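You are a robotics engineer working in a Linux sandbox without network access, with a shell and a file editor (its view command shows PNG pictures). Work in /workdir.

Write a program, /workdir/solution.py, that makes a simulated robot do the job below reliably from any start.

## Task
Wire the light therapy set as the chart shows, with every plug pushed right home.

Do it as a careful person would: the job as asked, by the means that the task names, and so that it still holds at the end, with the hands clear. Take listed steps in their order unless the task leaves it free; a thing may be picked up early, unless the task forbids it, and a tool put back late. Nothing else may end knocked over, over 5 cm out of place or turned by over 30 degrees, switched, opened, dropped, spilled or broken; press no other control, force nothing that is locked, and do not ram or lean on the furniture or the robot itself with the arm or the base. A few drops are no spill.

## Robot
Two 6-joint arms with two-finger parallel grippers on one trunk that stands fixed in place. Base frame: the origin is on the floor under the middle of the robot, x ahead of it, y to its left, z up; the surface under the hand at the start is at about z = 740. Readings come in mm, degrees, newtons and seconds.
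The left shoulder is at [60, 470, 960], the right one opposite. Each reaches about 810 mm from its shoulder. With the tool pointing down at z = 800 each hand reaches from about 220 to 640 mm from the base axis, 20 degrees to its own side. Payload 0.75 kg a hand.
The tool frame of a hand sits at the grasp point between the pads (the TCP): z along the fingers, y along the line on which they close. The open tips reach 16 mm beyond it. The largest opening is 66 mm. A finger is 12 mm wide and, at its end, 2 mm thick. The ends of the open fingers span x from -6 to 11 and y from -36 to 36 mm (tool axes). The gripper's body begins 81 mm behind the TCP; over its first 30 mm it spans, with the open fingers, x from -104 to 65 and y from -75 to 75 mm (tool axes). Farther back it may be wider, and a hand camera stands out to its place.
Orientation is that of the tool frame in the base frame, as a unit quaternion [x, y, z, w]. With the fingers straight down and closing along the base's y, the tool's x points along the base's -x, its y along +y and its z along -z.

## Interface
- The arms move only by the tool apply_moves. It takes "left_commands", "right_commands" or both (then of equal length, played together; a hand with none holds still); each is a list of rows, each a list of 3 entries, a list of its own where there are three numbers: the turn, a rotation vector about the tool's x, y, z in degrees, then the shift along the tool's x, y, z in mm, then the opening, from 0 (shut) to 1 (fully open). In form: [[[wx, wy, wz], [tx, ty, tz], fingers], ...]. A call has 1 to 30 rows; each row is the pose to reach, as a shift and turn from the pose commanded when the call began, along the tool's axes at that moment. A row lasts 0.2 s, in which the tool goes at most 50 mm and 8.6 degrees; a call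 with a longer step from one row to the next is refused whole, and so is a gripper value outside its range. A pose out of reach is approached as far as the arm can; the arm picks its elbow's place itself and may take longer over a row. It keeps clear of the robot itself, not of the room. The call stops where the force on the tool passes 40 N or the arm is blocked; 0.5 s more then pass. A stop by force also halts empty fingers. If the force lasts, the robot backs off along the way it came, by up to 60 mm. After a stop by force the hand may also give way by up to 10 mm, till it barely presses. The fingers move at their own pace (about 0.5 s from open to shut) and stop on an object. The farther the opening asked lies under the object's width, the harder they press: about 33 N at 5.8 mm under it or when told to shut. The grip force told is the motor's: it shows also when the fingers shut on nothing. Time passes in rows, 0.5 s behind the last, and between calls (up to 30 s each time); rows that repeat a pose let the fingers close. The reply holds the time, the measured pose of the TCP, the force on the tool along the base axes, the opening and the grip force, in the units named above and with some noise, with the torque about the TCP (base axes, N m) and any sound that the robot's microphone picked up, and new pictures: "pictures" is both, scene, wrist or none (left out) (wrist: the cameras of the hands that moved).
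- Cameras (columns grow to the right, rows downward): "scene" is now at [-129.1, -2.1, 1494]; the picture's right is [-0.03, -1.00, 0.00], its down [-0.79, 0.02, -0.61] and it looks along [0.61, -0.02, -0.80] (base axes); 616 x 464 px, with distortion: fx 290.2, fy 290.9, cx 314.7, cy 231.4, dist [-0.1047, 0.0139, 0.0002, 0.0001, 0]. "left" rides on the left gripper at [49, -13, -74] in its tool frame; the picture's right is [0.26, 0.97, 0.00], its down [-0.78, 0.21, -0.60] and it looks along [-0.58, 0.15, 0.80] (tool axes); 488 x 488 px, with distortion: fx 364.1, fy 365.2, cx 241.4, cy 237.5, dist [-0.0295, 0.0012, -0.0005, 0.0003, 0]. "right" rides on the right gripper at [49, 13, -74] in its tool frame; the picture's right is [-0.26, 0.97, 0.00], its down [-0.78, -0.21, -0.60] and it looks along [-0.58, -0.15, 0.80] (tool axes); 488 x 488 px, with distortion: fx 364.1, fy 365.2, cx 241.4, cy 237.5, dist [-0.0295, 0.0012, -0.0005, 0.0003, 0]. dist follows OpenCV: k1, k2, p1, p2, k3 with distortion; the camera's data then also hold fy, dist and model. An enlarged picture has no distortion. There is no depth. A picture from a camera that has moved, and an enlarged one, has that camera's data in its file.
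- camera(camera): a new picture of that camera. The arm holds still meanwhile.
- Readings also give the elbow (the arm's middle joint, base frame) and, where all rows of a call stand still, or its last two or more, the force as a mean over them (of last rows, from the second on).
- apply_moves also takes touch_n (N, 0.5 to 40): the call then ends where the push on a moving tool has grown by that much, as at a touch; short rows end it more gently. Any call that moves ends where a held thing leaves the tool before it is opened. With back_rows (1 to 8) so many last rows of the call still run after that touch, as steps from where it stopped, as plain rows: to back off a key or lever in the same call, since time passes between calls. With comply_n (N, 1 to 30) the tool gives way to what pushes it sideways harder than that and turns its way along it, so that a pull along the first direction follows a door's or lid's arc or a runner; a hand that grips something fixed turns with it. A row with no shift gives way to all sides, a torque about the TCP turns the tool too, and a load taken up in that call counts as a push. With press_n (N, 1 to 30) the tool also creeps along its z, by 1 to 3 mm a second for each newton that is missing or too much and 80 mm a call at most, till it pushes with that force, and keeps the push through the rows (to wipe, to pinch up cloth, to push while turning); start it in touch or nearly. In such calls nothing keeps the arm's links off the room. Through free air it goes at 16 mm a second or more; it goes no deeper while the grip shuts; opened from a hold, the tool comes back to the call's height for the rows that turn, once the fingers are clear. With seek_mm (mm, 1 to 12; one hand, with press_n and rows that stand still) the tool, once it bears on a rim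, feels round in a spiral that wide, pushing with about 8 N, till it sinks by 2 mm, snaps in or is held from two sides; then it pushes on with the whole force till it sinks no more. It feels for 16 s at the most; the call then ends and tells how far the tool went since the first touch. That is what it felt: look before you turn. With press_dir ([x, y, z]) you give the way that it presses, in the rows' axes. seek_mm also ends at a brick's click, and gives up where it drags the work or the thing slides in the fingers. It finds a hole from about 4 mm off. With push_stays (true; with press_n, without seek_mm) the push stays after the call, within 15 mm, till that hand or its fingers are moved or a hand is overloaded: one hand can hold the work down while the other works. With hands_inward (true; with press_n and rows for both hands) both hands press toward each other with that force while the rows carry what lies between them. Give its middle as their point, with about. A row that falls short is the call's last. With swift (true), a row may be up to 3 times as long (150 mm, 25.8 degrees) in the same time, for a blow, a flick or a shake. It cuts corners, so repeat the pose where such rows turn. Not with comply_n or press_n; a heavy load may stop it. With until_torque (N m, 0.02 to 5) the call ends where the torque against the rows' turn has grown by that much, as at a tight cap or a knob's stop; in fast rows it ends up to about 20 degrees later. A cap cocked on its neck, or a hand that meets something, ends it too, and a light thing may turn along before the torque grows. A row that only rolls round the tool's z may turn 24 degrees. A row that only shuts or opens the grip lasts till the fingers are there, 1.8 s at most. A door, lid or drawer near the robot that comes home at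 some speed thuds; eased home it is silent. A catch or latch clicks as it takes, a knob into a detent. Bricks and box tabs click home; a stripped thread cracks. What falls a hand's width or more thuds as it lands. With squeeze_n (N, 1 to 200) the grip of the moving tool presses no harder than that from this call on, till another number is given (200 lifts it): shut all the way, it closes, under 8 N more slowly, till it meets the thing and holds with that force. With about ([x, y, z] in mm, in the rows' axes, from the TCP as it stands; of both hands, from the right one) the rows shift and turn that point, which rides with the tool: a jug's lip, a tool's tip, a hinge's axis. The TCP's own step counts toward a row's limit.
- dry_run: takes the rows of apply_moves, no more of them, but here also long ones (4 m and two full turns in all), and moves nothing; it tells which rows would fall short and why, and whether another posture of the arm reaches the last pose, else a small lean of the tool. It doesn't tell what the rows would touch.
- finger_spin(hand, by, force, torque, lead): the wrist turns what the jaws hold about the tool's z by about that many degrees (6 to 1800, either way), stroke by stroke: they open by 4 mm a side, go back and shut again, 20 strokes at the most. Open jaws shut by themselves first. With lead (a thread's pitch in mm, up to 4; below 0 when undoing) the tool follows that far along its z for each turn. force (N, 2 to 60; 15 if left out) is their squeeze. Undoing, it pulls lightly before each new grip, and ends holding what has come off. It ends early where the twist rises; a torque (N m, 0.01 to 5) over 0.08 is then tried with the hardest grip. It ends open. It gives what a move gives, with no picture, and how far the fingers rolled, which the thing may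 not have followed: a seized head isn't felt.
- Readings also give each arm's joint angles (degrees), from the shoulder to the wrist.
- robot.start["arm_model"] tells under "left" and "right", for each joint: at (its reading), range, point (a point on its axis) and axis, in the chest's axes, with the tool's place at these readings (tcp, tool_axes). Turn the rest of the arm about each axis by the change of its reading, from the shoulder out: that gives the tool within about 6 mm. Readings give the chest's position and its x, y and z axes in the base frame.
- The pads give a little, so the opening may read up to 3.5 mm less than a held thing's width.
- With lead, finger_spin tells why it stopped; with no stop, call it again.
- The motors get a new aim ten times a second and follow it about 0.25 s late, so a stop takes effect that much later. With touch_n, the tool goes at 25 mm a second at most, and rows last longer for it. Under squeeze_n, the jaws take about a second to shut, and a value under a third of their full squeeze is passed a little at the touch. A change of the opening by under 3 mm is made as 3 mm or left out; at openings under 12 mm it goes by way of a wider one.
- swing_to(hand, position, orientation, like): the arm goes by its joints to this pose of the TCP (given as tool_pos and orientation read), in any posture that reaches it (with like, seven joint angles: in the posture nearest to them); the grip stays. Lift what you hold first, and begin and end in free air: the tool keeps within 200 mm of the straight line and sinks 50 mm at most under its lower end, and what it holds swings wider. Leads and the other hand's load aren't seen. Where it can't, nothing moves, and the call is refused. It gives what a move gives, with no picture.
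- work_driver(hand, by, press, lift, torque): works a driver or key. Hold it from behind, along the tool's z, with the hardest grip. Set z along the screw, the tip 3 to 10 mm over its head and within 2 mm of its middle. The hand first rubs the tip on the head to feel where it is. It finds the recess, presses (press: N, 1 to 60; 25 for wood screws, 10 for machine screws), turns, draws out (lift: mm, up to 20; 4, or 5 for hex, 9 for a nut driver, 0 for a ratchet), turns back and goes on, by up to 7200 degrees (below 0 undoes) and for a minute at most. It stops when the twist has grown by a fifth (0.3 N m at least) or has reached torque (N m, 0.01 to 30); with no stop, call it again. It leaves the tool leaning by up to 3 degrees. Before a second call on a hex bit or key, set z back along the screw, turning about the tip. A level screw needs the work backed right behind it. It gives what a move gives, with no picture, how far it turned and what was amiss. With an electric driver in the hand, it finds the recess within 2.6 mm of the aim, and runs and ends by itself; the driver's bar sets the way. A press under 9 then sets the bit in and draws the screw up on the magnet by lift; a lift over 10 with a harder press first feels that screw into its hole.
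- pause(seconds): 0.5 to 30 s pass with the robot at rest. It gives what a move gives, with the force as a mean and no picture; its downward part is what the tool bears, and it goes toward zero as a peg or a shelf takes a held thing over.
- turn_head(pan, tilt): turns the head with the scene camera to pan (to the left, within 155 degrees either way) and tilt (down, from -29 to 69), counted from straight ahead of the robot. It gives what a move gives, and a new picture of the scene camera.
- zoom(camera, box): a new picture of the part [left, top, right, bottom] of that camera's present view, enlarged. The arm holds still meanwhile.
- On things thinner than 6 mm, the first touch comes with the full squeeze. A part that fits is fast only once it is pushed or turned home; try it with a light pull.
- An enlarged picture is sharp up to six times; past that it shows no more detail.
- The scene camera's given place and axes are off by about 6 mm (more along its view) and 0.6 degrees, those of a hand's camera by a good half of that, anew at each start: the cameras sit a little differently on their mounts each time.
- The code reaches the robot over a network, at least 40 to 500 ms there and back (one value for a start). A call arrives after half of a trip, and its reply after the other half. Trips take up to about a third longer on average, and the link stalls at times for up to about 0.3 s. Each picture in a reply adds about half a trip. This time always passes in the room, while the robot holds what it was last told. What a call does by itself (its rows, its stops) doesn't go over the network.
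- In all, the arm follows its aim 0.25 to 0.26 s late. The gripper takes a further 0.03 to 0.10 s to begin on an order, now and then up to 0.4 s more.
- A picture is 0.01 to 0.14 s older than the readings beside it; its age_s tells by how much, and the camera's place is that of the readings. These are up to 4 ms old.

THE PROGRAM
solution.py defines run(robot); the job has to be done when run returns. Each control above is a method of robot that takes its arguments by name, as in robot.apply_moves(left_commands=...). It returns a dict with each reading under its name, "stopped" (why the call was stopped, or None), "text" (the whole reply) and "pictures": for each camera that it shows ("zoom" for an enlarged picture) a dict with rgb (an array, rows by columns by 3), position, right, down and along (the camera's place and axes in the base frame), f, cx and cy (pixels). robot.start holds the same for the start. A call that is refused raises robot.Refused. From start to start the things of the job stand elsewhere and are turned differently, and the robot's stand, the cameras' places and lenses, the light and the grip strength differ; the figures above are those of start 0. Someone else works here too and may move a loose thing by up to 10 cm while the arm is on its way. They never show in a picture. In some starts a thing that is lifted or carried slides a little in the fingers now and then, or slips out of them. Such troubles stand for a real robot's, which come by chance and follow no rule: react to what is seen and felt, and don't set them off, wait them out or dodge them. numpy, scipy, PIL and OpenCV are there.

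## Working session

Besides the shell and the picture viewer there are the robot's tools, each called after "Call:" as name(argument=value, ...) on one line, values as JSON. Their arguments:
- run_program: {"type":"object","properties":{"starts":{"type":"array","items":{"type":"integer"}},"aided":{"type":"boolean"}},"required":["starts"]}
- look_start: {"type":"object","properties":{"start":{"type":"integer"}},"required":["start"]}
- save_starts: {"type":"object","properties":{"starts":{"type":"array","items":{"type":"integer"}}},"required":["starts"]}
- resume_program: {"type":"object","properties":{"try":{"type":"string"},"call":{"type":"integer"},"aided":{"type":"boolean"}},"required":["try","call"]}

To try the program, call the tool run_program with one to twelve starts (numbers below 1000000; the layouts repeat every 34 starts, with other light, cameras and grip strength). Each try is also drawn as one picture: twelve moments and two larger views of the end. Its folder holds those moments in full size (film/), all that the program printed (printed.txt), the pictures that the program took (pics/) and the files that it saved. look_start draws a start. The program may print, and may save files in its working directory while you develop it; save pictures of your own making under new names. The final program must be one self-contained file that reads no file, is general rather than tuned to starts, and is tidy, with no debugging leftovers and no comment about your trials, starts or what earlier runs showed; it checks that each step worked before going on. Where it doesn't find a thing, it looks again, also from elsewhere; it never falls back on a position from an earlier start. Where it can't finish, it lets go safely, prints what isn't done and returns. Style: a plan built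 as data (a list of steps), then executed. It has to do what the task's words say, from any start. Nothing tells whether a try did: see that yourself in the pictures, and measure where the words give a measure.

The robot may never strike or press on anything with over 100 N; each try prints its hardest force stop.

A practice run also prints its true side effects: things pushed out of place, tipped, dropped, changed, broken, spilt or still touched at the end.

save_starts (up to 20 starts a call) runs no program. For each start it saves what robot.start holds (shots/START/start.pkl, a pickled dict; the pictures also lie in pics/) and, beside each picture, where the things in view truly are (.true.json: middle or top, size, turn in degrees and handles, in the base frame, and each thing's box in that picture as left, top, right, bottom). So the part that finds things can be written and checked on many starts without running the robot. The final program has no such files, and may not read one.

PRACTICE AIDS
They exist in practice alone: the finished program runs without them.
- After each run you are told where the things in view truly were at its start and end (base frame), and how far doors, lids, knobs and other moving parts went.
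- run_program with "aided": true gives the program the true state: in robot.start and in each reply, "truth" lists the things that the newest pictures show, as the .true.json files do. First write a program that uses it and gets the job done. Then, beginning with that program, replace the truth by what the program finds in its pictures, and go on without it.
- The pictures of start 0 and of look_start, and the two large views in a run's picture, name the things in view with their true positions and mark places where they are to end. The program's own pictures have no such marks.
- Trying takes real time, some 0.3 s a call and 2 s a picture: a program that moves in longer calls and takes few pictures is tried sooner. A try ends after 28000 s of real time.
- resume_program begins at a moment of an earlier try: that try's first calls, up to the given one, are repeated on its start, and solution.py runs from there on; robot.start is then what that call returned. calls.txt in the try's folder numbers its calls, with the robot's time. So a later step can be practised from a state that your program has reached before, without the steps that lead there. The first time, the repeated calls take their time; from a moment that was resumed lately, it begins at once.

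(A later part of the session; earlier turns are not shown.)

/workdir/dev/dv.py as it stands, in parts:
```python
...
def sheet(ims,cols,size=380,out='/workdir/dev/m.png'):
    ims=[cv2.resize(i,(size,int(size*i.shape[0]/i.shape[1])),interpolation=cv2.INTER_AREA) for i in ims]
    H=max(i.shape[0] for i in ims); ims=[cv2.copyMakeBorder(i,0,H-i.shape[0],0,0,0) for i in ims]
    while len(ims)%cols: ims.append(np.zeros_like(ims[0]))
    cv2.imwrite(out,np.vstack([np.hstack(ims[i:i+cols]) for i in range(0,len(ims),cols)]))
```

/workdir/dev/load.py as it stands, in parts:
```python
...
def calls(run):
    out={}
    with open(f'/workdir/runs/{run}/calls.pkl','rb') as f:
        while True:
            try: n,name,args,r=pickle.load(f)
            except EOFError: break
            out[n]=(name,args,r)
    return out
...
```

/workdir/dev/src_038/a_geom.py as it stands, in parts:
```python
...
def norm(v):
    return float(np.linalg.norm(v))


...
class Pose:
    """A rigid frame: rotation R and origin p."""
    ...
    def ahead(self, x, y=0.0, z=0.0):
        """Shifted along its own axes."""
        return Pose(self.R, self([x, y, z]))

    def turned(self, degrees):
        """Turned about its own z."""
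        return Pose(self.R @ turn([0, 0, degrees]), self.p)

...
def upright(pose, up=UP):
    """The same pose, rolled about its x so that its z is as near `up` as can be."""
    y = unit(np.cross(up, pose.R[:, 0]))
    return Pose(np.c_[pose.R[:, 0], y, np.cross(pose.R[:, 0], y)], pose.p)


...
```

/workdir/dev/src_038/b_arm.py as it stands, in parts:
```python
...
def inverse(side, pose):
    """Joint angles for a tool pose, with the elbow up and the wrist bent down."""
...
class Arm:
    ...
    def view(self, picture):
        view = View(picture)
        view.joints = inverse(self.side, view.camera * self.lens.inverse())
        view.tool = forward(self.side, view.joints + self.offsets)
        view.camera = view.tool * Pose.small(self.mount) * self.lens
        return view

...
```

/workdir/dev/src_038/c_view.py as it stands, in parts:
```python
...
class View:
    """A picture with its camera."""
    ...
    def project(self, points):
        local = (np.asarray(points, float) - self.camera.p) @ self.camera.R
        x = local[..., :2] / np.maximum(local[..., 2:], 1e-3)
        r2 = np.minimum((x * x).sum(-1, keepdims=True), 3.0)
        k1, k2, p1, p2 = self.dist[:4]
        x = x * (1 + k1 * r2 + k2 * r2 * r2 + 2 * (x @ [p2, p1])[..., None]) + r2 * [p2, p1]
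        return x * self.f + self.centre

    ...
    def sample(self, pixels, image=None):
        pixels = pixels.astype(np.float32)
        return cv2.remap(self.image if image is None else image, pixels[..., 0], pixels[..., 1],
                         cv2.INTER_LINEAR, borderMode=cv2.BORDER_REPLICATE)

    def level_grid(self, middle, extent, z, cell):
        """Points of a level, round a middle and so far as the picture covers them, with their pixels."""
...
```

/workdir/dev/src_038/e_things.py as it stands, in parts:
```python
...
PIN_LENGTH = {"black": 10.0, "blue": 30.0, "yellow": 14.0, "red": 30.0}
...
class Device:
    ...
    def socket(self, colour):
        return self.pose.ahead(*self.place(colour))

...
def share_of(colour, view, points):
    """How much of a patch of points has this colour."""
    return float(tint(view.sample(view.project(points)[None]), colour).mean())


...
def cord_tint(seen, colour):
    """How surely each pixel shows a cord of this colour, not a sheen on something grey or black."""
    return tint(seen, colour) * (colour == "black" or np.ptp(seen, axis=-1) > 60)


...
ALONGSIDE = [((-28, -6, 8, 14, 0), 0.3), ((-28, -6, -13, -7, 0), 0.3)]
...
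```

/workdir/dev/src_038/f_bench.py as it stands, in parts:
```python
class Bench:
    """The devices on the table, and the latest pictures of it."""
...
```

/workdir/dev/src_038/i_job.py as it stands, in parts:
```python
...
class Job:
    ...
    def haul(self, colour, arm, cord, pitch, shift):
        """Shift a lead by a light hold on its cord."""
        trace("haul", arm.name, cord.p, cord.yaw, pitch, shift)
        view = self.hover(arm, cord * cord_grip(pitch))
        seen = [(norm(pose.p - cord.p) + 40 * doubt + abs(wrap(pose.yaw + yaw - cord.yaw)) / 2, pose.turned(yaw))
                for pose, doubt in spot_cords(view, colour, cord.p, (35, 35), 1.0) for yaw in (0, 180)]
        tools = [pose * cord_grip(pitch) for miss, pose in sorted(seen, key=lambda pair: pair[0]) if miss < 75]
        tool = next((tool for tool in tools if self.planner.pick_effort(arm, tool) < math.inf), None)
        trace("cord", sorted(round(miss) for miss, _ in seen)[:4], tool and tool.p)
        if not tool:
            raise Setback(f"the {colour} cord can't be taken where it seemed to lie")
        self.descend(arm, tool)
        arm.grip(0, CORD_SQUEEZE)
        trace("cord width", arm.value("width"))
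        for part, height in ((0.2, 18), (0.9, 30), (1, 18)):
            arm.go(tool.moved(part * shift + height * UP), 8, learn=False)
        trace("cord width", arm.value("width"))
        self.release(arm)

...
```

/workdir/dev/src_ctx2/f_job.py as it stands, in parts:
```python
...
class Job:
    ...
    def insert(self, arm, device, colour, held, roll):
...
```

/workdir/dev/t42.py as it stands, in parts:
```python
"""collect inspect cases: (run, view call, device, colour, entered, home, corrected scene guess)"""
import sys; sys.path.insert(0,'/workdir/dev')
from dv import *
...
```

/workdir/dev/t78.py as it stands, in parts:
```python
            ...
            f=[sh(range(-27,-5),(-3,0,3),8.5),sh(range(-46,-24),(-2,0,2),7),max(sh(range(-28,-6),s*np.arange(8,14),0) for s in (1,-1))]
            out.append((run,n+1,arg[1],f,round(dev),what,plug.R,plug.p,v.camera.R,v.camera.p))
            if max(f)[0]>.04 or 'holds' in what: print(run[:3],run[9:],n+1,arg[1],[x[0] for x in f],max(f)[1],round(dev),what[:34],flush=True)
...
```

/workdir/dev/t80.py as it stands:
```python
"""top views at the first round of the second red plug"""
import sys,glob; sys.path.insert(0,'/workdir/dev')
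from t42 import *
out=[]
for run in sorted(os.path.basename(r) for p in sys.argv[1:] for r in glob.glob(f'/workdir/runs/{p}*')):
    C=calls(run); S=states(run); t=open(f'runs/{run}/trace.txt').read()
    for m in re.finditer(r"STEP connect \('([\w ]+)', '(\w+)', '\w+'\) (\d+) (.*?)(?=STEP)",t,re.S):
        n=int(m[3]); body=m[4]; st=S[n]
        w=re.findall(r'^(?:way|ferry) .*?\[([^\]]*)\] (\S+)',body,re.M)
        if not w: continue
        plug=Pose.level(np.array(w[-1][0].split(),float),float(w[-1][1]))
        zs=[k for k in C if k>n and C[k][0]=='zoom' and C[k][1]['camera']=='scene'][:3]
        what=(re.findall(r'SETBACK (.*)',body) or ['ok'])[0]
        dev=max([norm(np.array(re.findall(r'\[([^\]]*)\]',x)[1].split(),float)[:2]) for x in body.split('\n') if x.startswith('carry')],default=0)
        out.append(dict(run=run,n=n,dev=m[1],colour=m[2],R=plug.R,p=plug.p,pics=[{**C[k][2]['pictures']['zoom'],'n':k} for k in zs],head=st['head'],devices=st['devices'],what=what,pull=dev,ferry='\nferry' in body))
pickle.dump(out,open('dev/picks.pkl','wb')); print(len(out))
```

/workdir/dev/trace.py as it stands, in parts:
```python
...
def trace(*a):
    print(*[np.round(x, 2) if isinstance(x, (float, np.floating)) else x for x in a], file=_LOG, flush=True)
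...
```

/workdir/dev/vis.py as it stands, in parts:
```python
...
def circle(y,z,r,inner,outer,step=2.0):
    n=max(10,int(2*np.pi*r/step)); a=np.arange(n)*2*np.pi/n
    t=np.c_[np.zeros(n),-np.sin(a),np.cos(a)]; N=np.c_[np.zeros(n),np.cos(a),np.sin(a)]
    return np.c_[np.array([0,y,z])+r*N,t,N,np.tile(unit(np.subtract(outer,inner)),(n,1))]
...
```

```bash
cd /workdir; cat > dev/t81.py <<'EOF'
import sys,glob; sys.path.insert(0,'/workdir/dev')
from t42 import *
def follow(view, colour, plug):
    pose, onward = plug.ahead(-28, 0, -2).turned(180), [(x, y, 0) for x in range(2, 22) for y in (-1, 0, 1)]
    path=[]
    for k in range(100):
        pose = max((pose.turned(yaw) for yaw in sorted(range(-24, 25, 4), key=abs)), key=lambda p: share_of(colour, view, p(onward))).ahead(2)
        path.append(pose.p)
        seen = view.sample(view.project(pose([[(x, y, 0) for x in (-1,0,1) for y in (-1,0,1)]])))
        s,o=max((cord_tint(seen, other).mean(),other) for other in PIN_LENGTH if other not in (colour,'black'))
        if s>0.4: return o,2*k,path
        if share_of(colour,view,pose(onward))<0.15: break
    return None,2*k,path
ims=[]
for e in pickle.load(open('dev/picks.pkl','rb')):
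    if e['colour'] in('black',): continue
    plug=Pose(e['R'],e['p']); vs=[]
    for p in e['pics']:
        v=View({**p,'rgb':cv2.imread(f"runs/{e['run']}/v{p['n']:04d}_zoom.jpg")[...,::-1].copy()}); v.camera=v.camera*Pose(*e['head']); vs.append(v)
    v=min(vs,key=lambda v:norm(v.project(plug([-70,0,0]))-np.array(v.image.shape[1::-1])/2))
    o,d,path=follow(v,e['colour'],plug)
    if o or 'holds' in e['what']:
        if 'lifted' in e['what'] or "cord can't" in e['what']: continue
        print(len(ims),e['run'][:3],e['run'][9:],e['n'],e['dev'][:4],e['colour'],'F' if e['ferry'] else '-',round(plug.yaw),o,d,round(e['pull']),e['what'][:22])
        pts,px=v.level_grid(plug([-30,0,0]),(110,110),752,1.1); im=np.ascontiguousarray(v.sample(px)[::-1,::-1,::-1].astype(np.uint8)); c=plug([-30,0,0])
        P=lambda p:tuple(np.round(((c+110-p)/1.1)[[1,0]]).astype(int))
        cv2.circle(im,P(path[-1]),7,(255,255,255),1); cv2.circle(im,P(plug.p),2,(0,255,0),-1)
        cv2.putText(im,f"{len(ims)} {e['run'][9:]} {round(e['pull'])}",(2,12),0,.45,(0,0,255) if 'holds' in e['what'] else (0,0,0),2); ims.append(im)
sheet(ims,9,175)
EOF
python3 dev/t81.py
```

```text
0 028 100 469 red  red F -90 blue 40 2 ok
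1 028 100 550 cont red - 40 blue 62 0 ok
2 028 127 414 red  red F -93 blue 36 1 ok
3 028 40 439 red  red F -91 blue 30 3 ok
4 028 53 418 red  red F -92 blue 30 2 ok
5 028 72 507 cont red - 32 blue 22 11 ok
6 028 75 420 red  red F -88 None 198 16 a cord holds the red p
7 028 75 510 cont red - 42 blue 40 4 ok
8 028 83 429 red  red F -89 blue 18 7 ok
9 028 83 520 cont red - 49 blue 74 2 ok
10 028 85 421 red  red F -92 blue 4 2 ok
11 028 85 520 cont red - 63 blue 32 19 a cord holds the red p
12 028 88 518 cont red - 70 blue 16 12 ok
13 031 117 423 red  red F -83 blue 18 8 ok
14 031 117 521 cont red - 68 blue 34 4 ok
15 031 134 452 red  red F -90 blue 2 2 ok
16 031 48 536 red  red F -88 blue 44 1 ok
17 031 55 534 cont red F -21 blue 46 11 ok
18 031 62 513 cont red F -19 blue 2 0 the fingers did not sh
19 031 62 548 cont red - 54 blue 52 3 ok
20 031 67 528 red  red F -93 blue 22 3 ok
21 031 67 621 cont red F 1 blue 42 10 ok
22 031 80 543 red  red F -78 blue 20 2 ok
23 032 148 453 red  red F -59 blue 44 16 a cord holds the red p
24 032 148 552 cont red - 53 blue 38 3 ok
25 032 150 471 red  red F -60 blue 56 3 ok
26 032 150 503 red  red - -38 blue 132 2 ok
27 032 150 562 cont red F -84 blue 56 2 ok
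28 032 150 599 cont red - -42 blue 44 2 ok
29 032 156 513 cont red - 77 blue 30 18 a cord holds the red p
30 032 156 554 cont red - 54 blue 12 22 a cord holds the red p
31 032 161 429 red  red F -97 blue 32 1 ok
32 032 165 433 red  red F -94 blue 58 2 ok
33 032 168 456 red  red F -90 blue 0 1 ok
34 032 169 421 red  red F -93 blue 24 2 ok
35 036 250 454 red  red F -83 blue 24 2 ok
36 036 252 456 red  red F -63 blue 50 3 ok
37 036 252 489 red  red - -39 blue 130 3 ok
38 036 252 544 cont red - -54 blue 74 0 ok
39 036 252 584 cont red - -50 blue 34 0 ok
40 036 258 519 cont red - 73 blue 28 16 a cord holds the red p
41 036 259 521 cont red F -18 blue 42 10 ok
42 036 260 435 red  red F -88 None 198 14 a cord holds the red p
43 036 260 847 cont red - -110 yellow 46 10 ok
44 036 263 433 red  red F -83 blue 0 2 ok
45 036 263 470 red  red - -40 blue 188 2 ok
46 036 267 418 red  red F -91 blue 26 3 ok
47 036 267 510 cont red - 28 blue 0 3 ok
48 036 270 485 red  red F -90 blue 2 1 ok
49 036 270 509 red  red - -65 blue 80 3 ok
50 036 270 573 cont red - 69 blue 10 5 ok
51 036 271 411 red  red F -93 blue 20 2 ok
52 036 271 506 cont red - 20 blue 26 4 ok
53 038 276 552 cont red - 62 blue 12 18 a cord holds the red p
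54 038 278 436 red  red F -91 blue 18 1 ok
55 038 286 375 time yellow - 42 None 198 22 a cord holds the yello
56 038 286 462 red  red F -80 blue 54 7 ok
57 038 286 556 cont red - 80 blue 82 18 a cord holds the red p
58 038 289 423 red  red F -91 blue 4 2 ok
59 038 289 517 cont red - 34 blue 32 9 ok
60 038 292 427 red  red F -89 None 198 15 a cord holds the red p
61 038 292 543 cont red - 60 blue 38 22 a cord holds the red p
62 038 292 578 cont red - 55 blue 10 0 no red plug is made ou
63 038 292 813 cont red - 67 None 198 19 a cord holds the red p
64 038 292 999 cont red - 61 None 198 18 a cord holds the red p
65 038 293 540 cont red F -2 blue 26 7 ok
66 038 297 422 red  red F -93 blue 36 3 ok
67 038 304 450 red  red F -89 blue 0 2 ok
68 038 304 527 cont red - 60 blue 16 4 ok
69 038 305 417 red  red F -92 blue 26 2 ok
70 038 305 513 cont red - 13 blue 20 4 ok
```

View /workdir/dev/m.png

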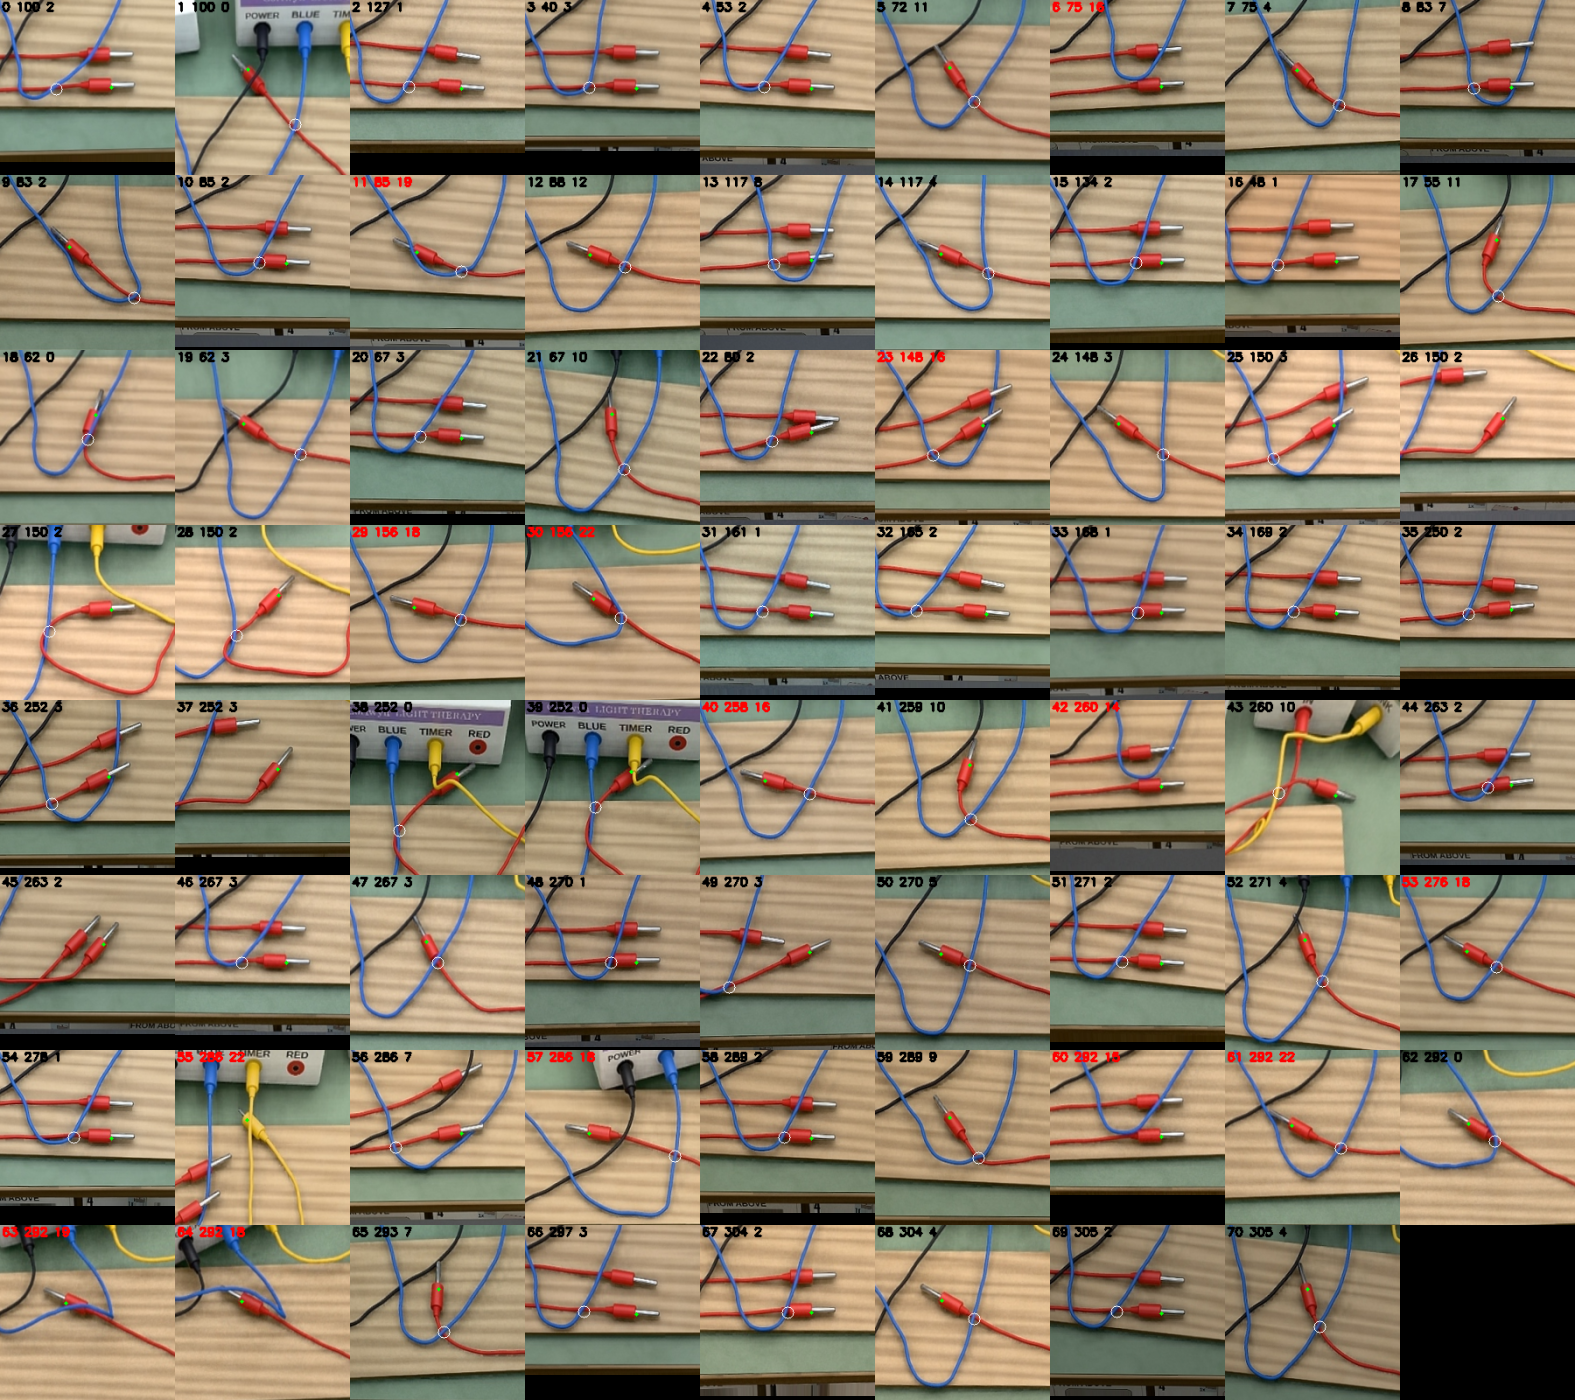

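```bash
cd /workdir
cat > dev/t82.py <<'EOF'
import sys,glob; sys.path.insert(0,'/workdir/dev')
from t42 import *
E=pickle.load(open('dev/picks.pkl','rb')); ims=[]
for s in sys.argv[1:]:
    es=[e for e in E if e['run'].endswith('start'+s) and e['colour']=='red'][:3]; c=np.array([370,es[0]['p'][1]+20,752])
    for e in es:
        vs=[]
        for p in e['pics']:
            v=View({**p,'rgb':cv2.imread(f"runs/{e['run']}/v{p['n']:04d}_zoom.jpg")[...,::-1].copy()}); v.camera=v.camera*Pose(*e['head']); vs.append(v)
        v=vs[1]; pts,px=v.level_grid(c,(170,210),752,1.5); im=np.ascontiguousarray(v.sample(px)[::-1,::-1,::-1].astype(np.uint8))
        cv2.putText(im,f"{s} {e['n']}",(2,12),0,.45,(255,0,255),1); ims.append(im)
sheet(ims,6,260)
EOF
python3 dev/t82.py 289 304 305 276 258 156 286 297 250 263
```

```text
(no output)
```

View /workdir/dev/m.png

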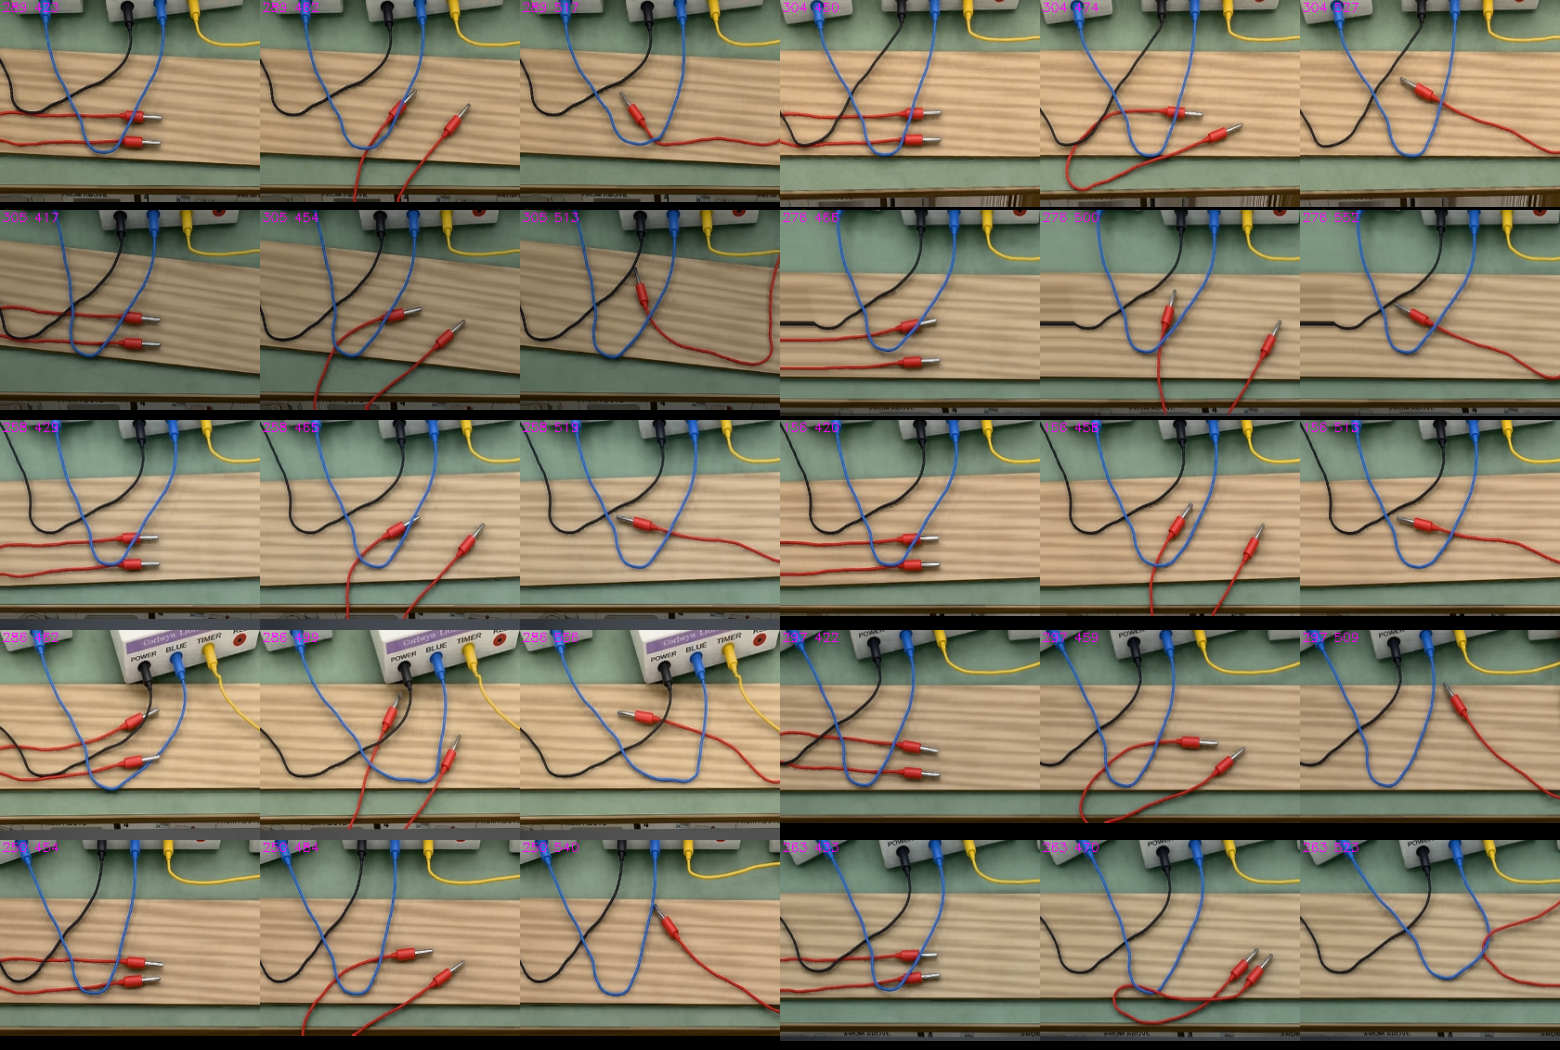

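```bash
cd /workdir; d=runs/038_start286; sed -n "/near.) 375 /,/SETBACK/p" $d/trace.txt | grep -E "^hover|^close|^shut|^lift|^carry|^way|^ferry|^down|\[s0|candidate" | cut -c1-120; cat > dev/t83.py <<'EOF'
"""picks whose plug lies close behind a plug that is home"""
import sys,glob; sys.path.insert(0,'/workdir/dev')
from t42 import *
E=pickle.load(open('dev/picks.pkl','rb')); ims=[]
for e in E:
    plug=Pose(e['R'],e['p']); B=Bench()
    for n,(p,en,h) in e['devices'].items(): d=B.devices[n]; d.pose,d.entered,d.home=Pose(*p),en,h
    g=plug([-17,0,0]); c=[(d.socket(k).inverse()(g),k) for d in B.devices.values() for k in d.entered]
    c=[(p,k) for p,k in c if p[0]>-125 and abs(p[1])<28]
    if not c: continue
    t=open(f"runs/{e['run']}/trace.txt").read(); body=t[t.index(f") {e['n']} "):]; body=body[:body.index('STEP')]
    if 'shut' not in body: continue
    print(len(ims),e['run'],e['n'],e['colour'],round(plug.yaw),[(p[:2].round(),k) for p,k in c],round(e['pull']),e['what'][:20])
    vs=[]
    for p in e['pics']:
        v=View({**p,'rgb':cv2.imread(f"runs/{e['run']}/v{p['n']:04d}_zoom.jpg")[...,::-1].copy()}); v.camera=v.camera*Pose(*e['head']); vs.append(v)
    v=min(vs,key=lambda v:norm(v.project(plug.p)-np.array(v.image.shape[1::-1])/2)); pts,px=v.level_grid(g,(80,80),752,.9); im=np.ascontiguousarray(v.sample(px)[::-1,::-1,::-1].astype(np.uint8))
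    cv2.putText(im,f"{len(ims)} {e['run'][9:]} {round(e['pull'])}",(2,12),0,.45,(255,0,255),1); ims.append(im)
ims+=[cv2.imread(f)[::-1,::-1].copy() for f in sorted(glob.glob('runs/038_start286/v038[2-6]_right.jpg'))[-1:]+sorted(glob.glob('runs/038_start286/s038[3-9].jpg'))[:1]]
sheet(ims,8,178)
EOF
python3 dev/t83.py
```

```text
  candidate yellow 1.12 [459.61 -14.92 756.5 ] 41.85
  candidate yellow 0.81 [485.63 -19.45 747.5 ] -0.5
way 1.51 right 15 16 [459.61 -14.92 756.5 ] 41.85 least 1.47
hover [0.84, 0.22, 0.76, 0.84] [0.83, 0.24, 0.63, 0.83] [460.41 -13.39 755.14] [ 1.62  0.61 -1.36  0.01 -0.58  1.34]
close 0.82 [459.8  -13.6  756.78] [-0.57  0.27  1.65 -0.    0.76 -0.05]
  [s0385]
down -9.33 [2.61 1.18 2.91] [-6.4, -7.6, 6.0]
down -2.12 [2.82 0.68 2.01] [5.1, 5.1, 1.7]
down -1.3 [2.82 0.38 1.91] [9.4, 9.9, -0.7]
shut 14.5 [3.46 0.   2.89]
lift [-21.14 -19.85  -0.29]
carry 1 [443.17 -76.69 817.1 ] [ 3.61 -1.04 14.17]
carry 2 [447.97 -95.81 831.83] [ 5.9  -4.08 16.59]
carry 3 [ 452.77 -114.92  833.24] [10.79 -7.46 16.76]
carry 4 [ 457.58 -134.04  834.65] [ 15.32 -15.19  15.34]
0 028_start100 387 yellow 78 [(array([-112.,   -4.]), 'blue')] 2 ok
1 028_start127 508 red 38 [(array([-112.,   -6.]), 'blue')] 4 ok
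2 028_start40 525 red 41 [(array([-103.,  -21.]), 'blue')] 2 ok
3 028_start45 384 yellow 74 [(array([-105.,    1.]), 'blue')] 2 ok
4 028_start45 526 red 42 [(array([-68.,  19.]), 'yellow')] 1 ok
5 028_start53 515 red 0 [(array([-115.,   11.]), 'blue')] 4 ok
6 028_start70 365 yellow 68 [(array([-90.,  -8.]), 'blue')] 5 ok
7 028_start83 371 yellow 99 [(array([-124.,  -13.]), 'blue')] 3 ok
8 031_start117 367 yellow 74 [(array([-124.,   -6.]), 'blue')] 2 ok
9 031_start134 392 yellow 71 [(array([-99.,  -8.]), 'blue')] 2 ok
10 031_start134 531 red 44 [(array([-98.,  -8.]), 'blue')] 1 ok
11 031_start48 380 yellow 41 [(array([-61.,  -0.]), 'yellow')] 3 ok
12 031_start62 363 yellow 60 [(array([-92., -12.]), 'blue')] 3 ok
13 031_start67 471 yellow 70 [(array([-81., -13.]), 'blue')] 4 ok
14 031_start67 621 red 1 [(array([-106.,   13.]), 'black')] 10 ok
15 031_start80 483 yellow 84 [(array([-104.,   -9.]), 'blue')] 3 ok
16 031_start92 523 red -28 [(array([-98.,  -4.]), 'blue')] 2 ok
17 032_start148 388 yellow 51 [(array([-59., -17.]), 'blue')] 3 ok
18 032_start150 562 red -84 [(array([-92.,  -4.]), 'yellow')] 2 ok
19 032_start161 520 red 8 [(array([-108.,   -3.]), 'yellow')] 2 ok
20 032_start165 377 yellow 78 [(array([-106.,   -5.]), 'blue')] 2 ok
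21 032_start165 517 red 43 [(array([-94.,  16.]), 'yellow')] 4 ok
22 032_start166 359 yellow 78 [(array([-107.,   -2.]), 'blue')] 3 ok
23 032_start168 399 yellow 80 [(array([-94.,  -8.]), 'blue')] 4 ok
24 032_start168 545 red 39 [(array([-95., -21.]), 'blue')] 2 ok
25 032_start169 365 yellow 70 [(array([-80., -12.]), 'blue')] 5 ok
26 036_start250 394 yellow 82 [(array([-106.,   -8.]), 'blue')] 3 ok
27 036_start252 393 yellow 54 [(array([-84.,  -5.]), 'yellow')] 4 ok
28 036_start252 710 red -15 [(array([-75.,   2.]), 'blue')] 13 ok
29 036_start260 847 red -110 [(array([-98.,  10.]), 'yellow')] 10 ok
30 036_start267 361 yellow 73 [(array([-103.,   -2.]), 'blue')] 2 ok
31 036_start268 369 yellow 73 [(array([-115.,   -3.]), 'blue')] 4 ok
32 036_start269 573 red 50 [(array([-118.,    1.]), 'yellow')] 1 ok
33 036_start270 427 yellow 82 [(array([-108.,   -5.]), 'blue')] 3 ok
34 036_start271 354 yellow 70 [(array([-85., -10.]), 'blue')] 2 ok
35 036_start271 506 red 20 [(array([-101.,    1.]), 'black')] 4 ok
36 038_start276 796 red 49 [(array([-124.,   22.]), 'yellow')] 1 ok
37 038_start286 375 yellow 42 [(array([-65.,  -5.]), 'yellow')] 22 a cord holds the yel
38 038_start292 813 red 67 [(array([-125.,  -17.]), 'blue')] 19 a cord holds the red
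39 038_start292 960 red 60 [(array([-118.,   24.]), 'yellow'), (array([-118.,  -28.]), 'blue')] 16 the controller's soc
40 038_start292 999 red 61 [(array([-118.,  -22.]), 'blue')] 18 a cord holds the red
41 038_start296 521 red 29 [(array([-92., -14.]), 'blue')] 2 ok
42 038_start297 209 blue 40 [(array([-115.,    3.]), 'black')] 2 ok
43 038_start297 509 red 32 [(array([-114.,   26.]), 'yellow'), (array([-114.,  -26.]), 'blue')] 3 ok
44 038_start304 393 yellow 82 [(array([-103.,   -7.]), 'blue')] 4 ok
45 038_start305 361 yellow 73 [(array([-92.,  -6.]), 'blue')] 2 ok
46 038_start305 513 red 13 [(array([-116.,    4.]), 'black')] 4 ok
```

View /workdir/dev/m.png

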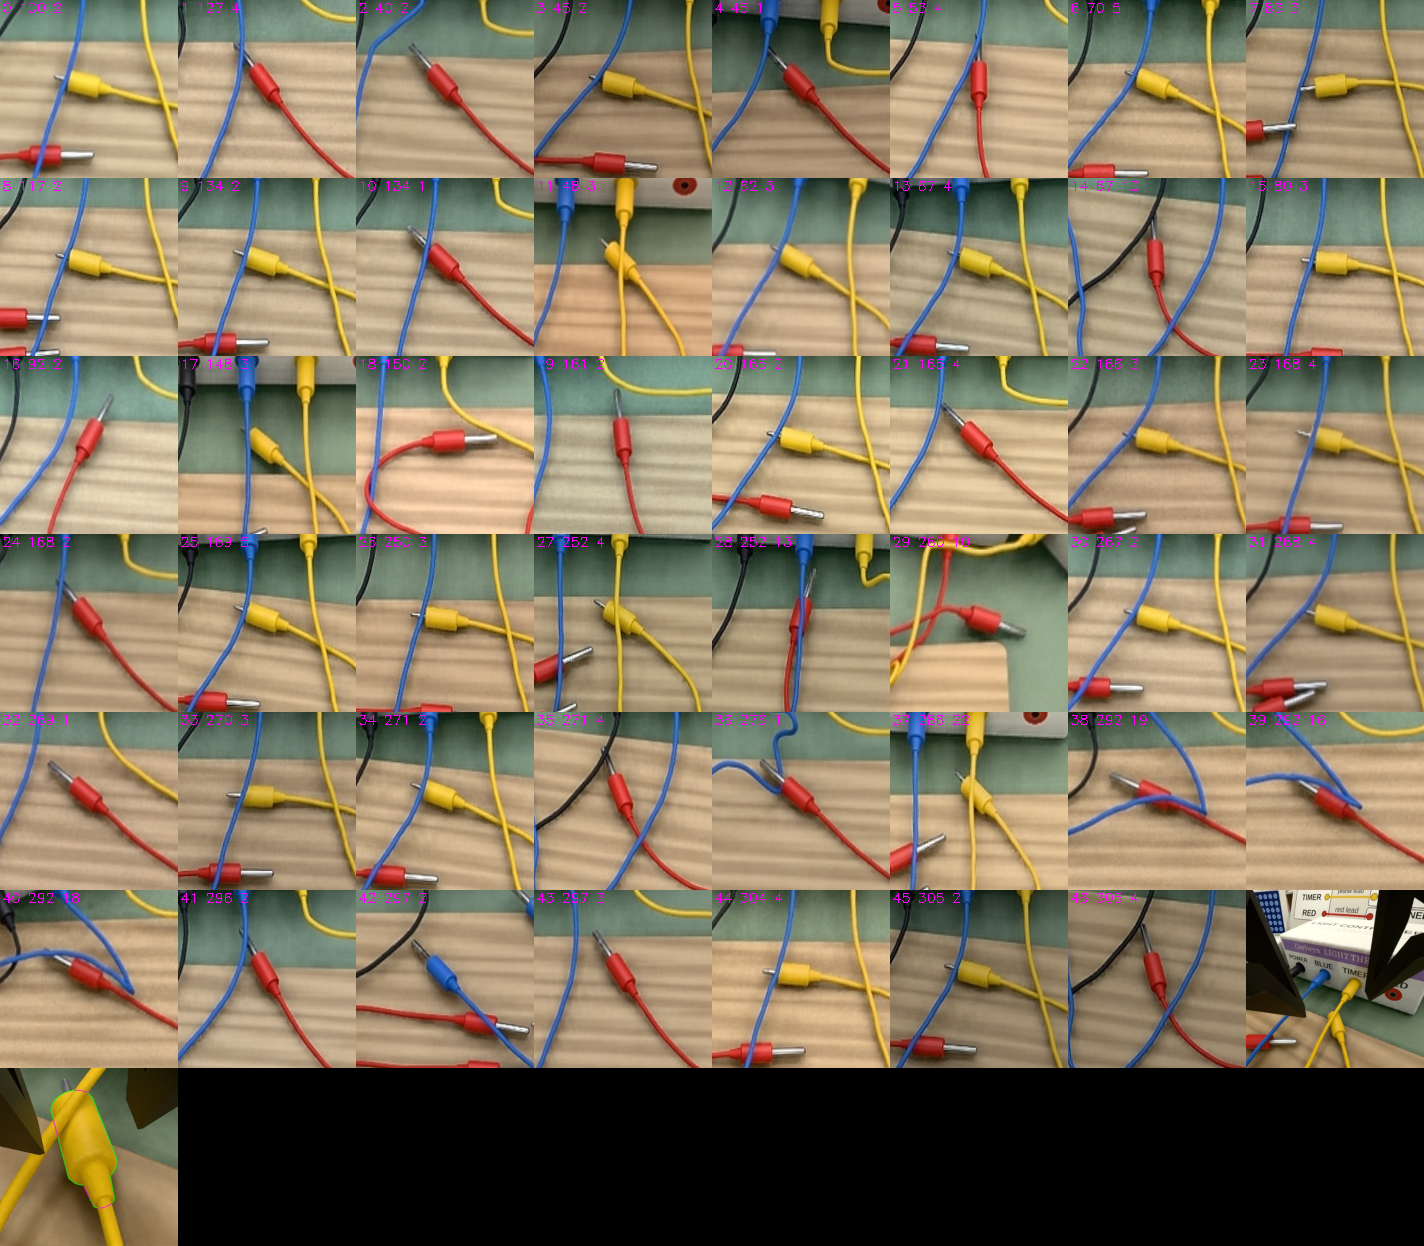

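```bash
cd /workdir; python3 - <<'EOF'
import glob,re,numpy as np,collections
W=[];Z=[]
for f in sorted(glob.glob('/workdir/runs/0[23]*/trace.txt')):
    if f.split('/')[3][:3] not in('028','031','032','036','038'): continue
    t=open(f).read()
    for m in re.finditer(r"STEP connect \('([\w ]+)', '(\w+)', '\w+'\) (\d+) (.*?)(?=STEP)",t,re.S):
        b=m[4]; w=re.findall(r'^shut (\S+)',b,re.M)
        c=np.array([np.array(re.findall(r'\[([^\]]*)\]',x)[1].split(),float) for x in b.split('\n') if x.startswith('carry')])
        what=(re.findall(r'SETBACK (.*)',b) or ['ok'])[0][:22]
        if w: W.append((float(w[0]),f.split('/')[3],m[3],m[2],what))
        if len(c): Z.append((round(c[:,2].max(),1),round(np.linalg.norm(c[:,:2],axis=1).max(),1),f.split('/')[3],m[3],m[2],what))
print(sorted(collections.Counter(w[0] for w in W).items()))
for w in sorted(W)[-14:]: print(*w)
print(np.percentile([z[0] for z in Z],[50,90,97]))
for z in sorted(Z)[-12:]: print(*z)
print([ (float(z[1]),z[4][:3],z[5][:2]) for z in sorted(Z,key=lambda z:z[1])[-42:]])
EOF
sed -i 's/out.append((run,n+1,arg\[1\],f,/out.append((run,n+1,arg[1],arm.name,/; s/^            if max(f)\[0\].*$//' dev/t78.py; python3 dev/t78.py 028 031 032 036 038; cat > dev/t84.py <<'EOF'
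import sys,glob; sys.path.insert(0,'/workdir/dev')
from t42 import *
cache={}; own=[]; al=[]
for run,n,colour,arm,dev,what,R,p,cR,cp in pickle.load(open('dev/hovers.pkl','rb')):
    if run not in cache: cache={run:calls(run)}
    v=View(pic(run,cache[run],n)); v.camera=Pose(cR,cp); plug=upright(Pose(R,p))
    def sh(z,c): 
        back,front,right,left,h=z
        return round(float(cord_tint(v.sample(v.project(plug([[(x,y,h) for x in range(back,front)] for y in range(right,left)]))),c).mean()),2)
    if colour!='black': own.append((sorted([sh((-36,6,11,16,6),colour),sh((-36,6,-15,-10,6),colour)])[::-1],run[9:],n,colour,dev,what[:18]))
    al.append((max(sh(z,o) for z,_ in ALONGSIDE for o in PIN_LENGTH if o not in(colour,'black')),max(sh(z,o) for z in ((-28,-6,8,18,0),(-28,-6,-17,-7,0)) for o in PIN_LENGTH if o not in(colour,'black')),run[9:],n,colour,dev,what[:18]))
for o in sorted(own)[-9:]: print(*o)
print()
for o in sorted(al,key=lambda a:a[1])[-34:]:
    if 'cord had' not in o[-1] and 'cord can' not in o[-1]: print(*o)
EOF
python3 dev/t84.py
```

```text
[(0.0, 3), (2.4, 1), (13.2, 8), (13.3, 55), (13.4, 191), (13.5, 91), (13.6, 155), (13.7, 114), (13.8, 8), (13.9, 3), (14.0, 1), (14.5, 1), (15.1, 1)]
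13.8 028_start88 424 red ok
13.8 036_start263 107 black ok
13.8 036_start263 205 blue ok
13.8 036_start263 263 blue ok
13.8 036_start263 470 red ok
13.8 036_start263 523 red ok
13.8 036_start267 510 red ok
13.8 038_start328 264 blue ok
13.9 036_start252 393 yellow ok
13.9 038_start289 423 red ok
13.9 038_start292 427 red a cord holds the red p
14.0 038_start292 771 red the controller's socke
14.5 038_start286 375 yellow a cord holds the yello
15.1 031_start48 380 yellow ok
[1.3 2.9 3.8]
4.0 4.4 031_start134 113 black ok
4.1 2.1 028_start40 159 blue ok
4.1 2.9 028_start72 257 blue ok
4.2 4.3 038_start305 107 black ok
4.3 2.1 032_start168 56 black ok
4.3 3.0 038_start293 202 blue ok
4.3 4.7 036_start270 142 black ok
4.7 2.6 031_start62 198 blue ok
4.9 2.3 031_start92 202 blue ok
5.0 5.4 036_start268 465 red ok
7.8 18.4 038_start276 552 red a cord holds the red p
16.8 21.6 038_start286 375 yellow a cord holds the yello
[(4.8, 'bla', 'ok'), (4.9, 'bla', 'ok'), (5.0, 'yel', 'ok'), (5.0, 'red', 'ok'), (5.3, 'bla', 'ok'), (5.4, 'red', 'ok'), (5.5, 'bla', 'ok'), (5.7, 'bla', 'ok'), (5.9, 'red', 'th'), (6.4, 'yel', 'ok'), (6.6, 'red', 'ok'), (6.9, 'red', 'ok'), (7.4, 'red', 'ok'), (8.1, 'red', 'ok'), (9.0, 'red', 'ok'), (9.7, 'red', 'ok'), (9.9, 'bla', 'ok'), (10.5, 'red', 'ok'), (10.5, 'red', 'ok'), (10.6, 'red', 'ok'), (10.7, 'bla', 'ok'), (10.9, 'red', 'ok'), (11.8, 'bla', 'ok'), (12.2, 'red', 'ok'), (13.1, 'bla', 'ok'), (13.2, 'bla', 'ok'), (13.4, 'red', 'ok'), (14.2, 'red', 'a '), (15.2, 'red', 'a '), (15.6, 'red', 'th'), (16.1, 'red', 'a '), (16.2, 'red', 'a '), (16.4, 'red', 'a '), (17.9, 'red', 'a '), (18.0, 'red', 'a '), (18.4, 'red', 'a '), (18.4, 'red', 'a '), (18.8, 'red', 'a '), (18.9, 'red', 'a '), (21.6, 'yel', 'a '), (21.8, 'red', 'a '), (22.1, 'red', 'a ')]
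668
[0.32, 0.0] 52 369 yellow 0 something lies und
[0.36, 0.0] 166 424 red 2 ok
[0.41, 0.04] 260 504 red 0 the blue cord had 
[0.42, 0.0] 44 443 red 1 ok
[0.5, 0.0] 68 424 red 1 ok
[0.52, 0.0] 260 607 red 2 ok
[0.6, 0.0] 268 440 red 3 ok
[0.72, 0.0] 80 549 red 2 ok
[0.75, 0.0] 296 444 red 1 ok

0.24 0.24 267 518 red 3 ok
0.26 0.25 88 430 red 2 ok
0.25 0.28 100 593 red 2 ok
0.05 0.28 286 508 red 3 ok
0.27 0.29 292 712 red 0 the left arm did n
0.28 0.29 292 780 red 6 the controller's s
0.09 0.34 44 532 red 0 the fingers did no
0.58 0.35 252 767 red 3 ok
0.35 0.35 292 969 red 16 the controller's s
0.36 0.36 83 528 red 2 ok
0.46 0.37 148 493 red 0 something lies und
0.22 0.37 149 551 red 3 ok
0.37 0.37 260 832 red 0 the yellow cord ha
0.64 0.4 292 587 red 0 no red plug is mad
0.65 0.41 53 509 red 0 something lies und
```

```bash
cd /workdir; python3 - <<'EOF'
s=open('dev/t84.py').read()
s=s[:s.index('for o in sorted(own)')]+'''for o in sorted(own,key=lambda o:o[0][1])[-7:]: print(*o)
print()
for o in al:
    if 'holds' in o[-1]: print(*o)
ims=[]
for run,n,colour,arm,dev,what,R,p,cR,cp in pickle.load(open('dev/hovers.pkl','rb')):
    if 'holds' in what and Pose(R,p).yaw<0:
        v=View(pic(run,calls(run),n)); v.camera=Pose(cR,cp); x,y=v.project(p).astype(int); ims.append(np.ascontiguousarray(v.image[max(y-130,0):y+70,x-100:x+100,::-1][::-1,::-1].astype(np.uint8)))
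        ims.append(cv2.imread([f for f in sorted(glob.glob(f'runs/{run}/s0*.jpg')) if int(f[-8:-4])>n][0])[::-1,::-1].copy())
sheet(ims,8,180)
'''
open('dev/t84.py','w').write(s)
EOF
python3 dev/t84.py; sed -n '/def line/,/^    def [a-k]/p;/def go(/,/^$/p' src/b_arm.py; sed -n '/def toward/,/^$/p' src/a_geom.py
```

```text
[0.0, 0.0] 328 523 red 2 ok
[0.11, 0.02] 68 368 yellow 3 ok
[0.21, 0.03] 286 383 yellow 22 a cord holds the y
[0.41, 0.04] 260 504 red 0 the blue cord had 
[0.15, 0.1] 260 584 red 0 the blue cord had 
[0.2, 0.16] 48 388 yellow 3 ok
[0.17, 0.16] 252 401 yellow 4 ok

0.23 0.14 75 426 red 16 a cord holds the r
0.0 0.0 85 528 red 19 a cord holds the r
0.18 0.24 148 459 red 16 a cord holds the r
0.0 0.0 156 521 red 18 a cord holds the r
0.23 0.14 156 563 red 22 a cord holds the r
0.0 0.0 258 527 red 16 a cord holds the r
0.0 0.0 260 441 red 14 a cord holds the r
0.0 0.0 276 560 red 18 a cord holds the r
0.0 0.0 286 383 yellow 22 a cord holds the y
0.0 0.0 286 564 red 18 a cord holds the r
0.23 0.23 292 433 red 15 a cord holds the r
0.0 0.0 292 551 red 22 a cord holds the r
0.0 0.17 292 844 red 19 a cord holds the r
0.0 0.0 292 1008 red 18 a cord holds the r
    def line(self, goal, step):
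        """Poses along the straight line to a goal; the hand turns as evenly moving joints turn it."""
        start, q, end = self.pose(), self.joints(), self.solve(goal)
        count = max(steps_between(start, goal, step, 6), math.ceil(abs(end - q).max() / 8))
        return [Pose(forward(self.side, q + (end - q) * part + self.offsets).R, start.p + (goal.p - start.p) * part)
                for part in np.arange(1, count + 1) / count]

    def go(self, goal, step=30.0, **options):
    def go(self, goal, step=30.0, **options):
        self.follow(self.line(goal, step), **options)

    def toward(self, other, part):
        return Pose(self.R @ turn(turn_of(self.R.T @ other.R) * part), self.p + (other.p - self.p) * part)
```

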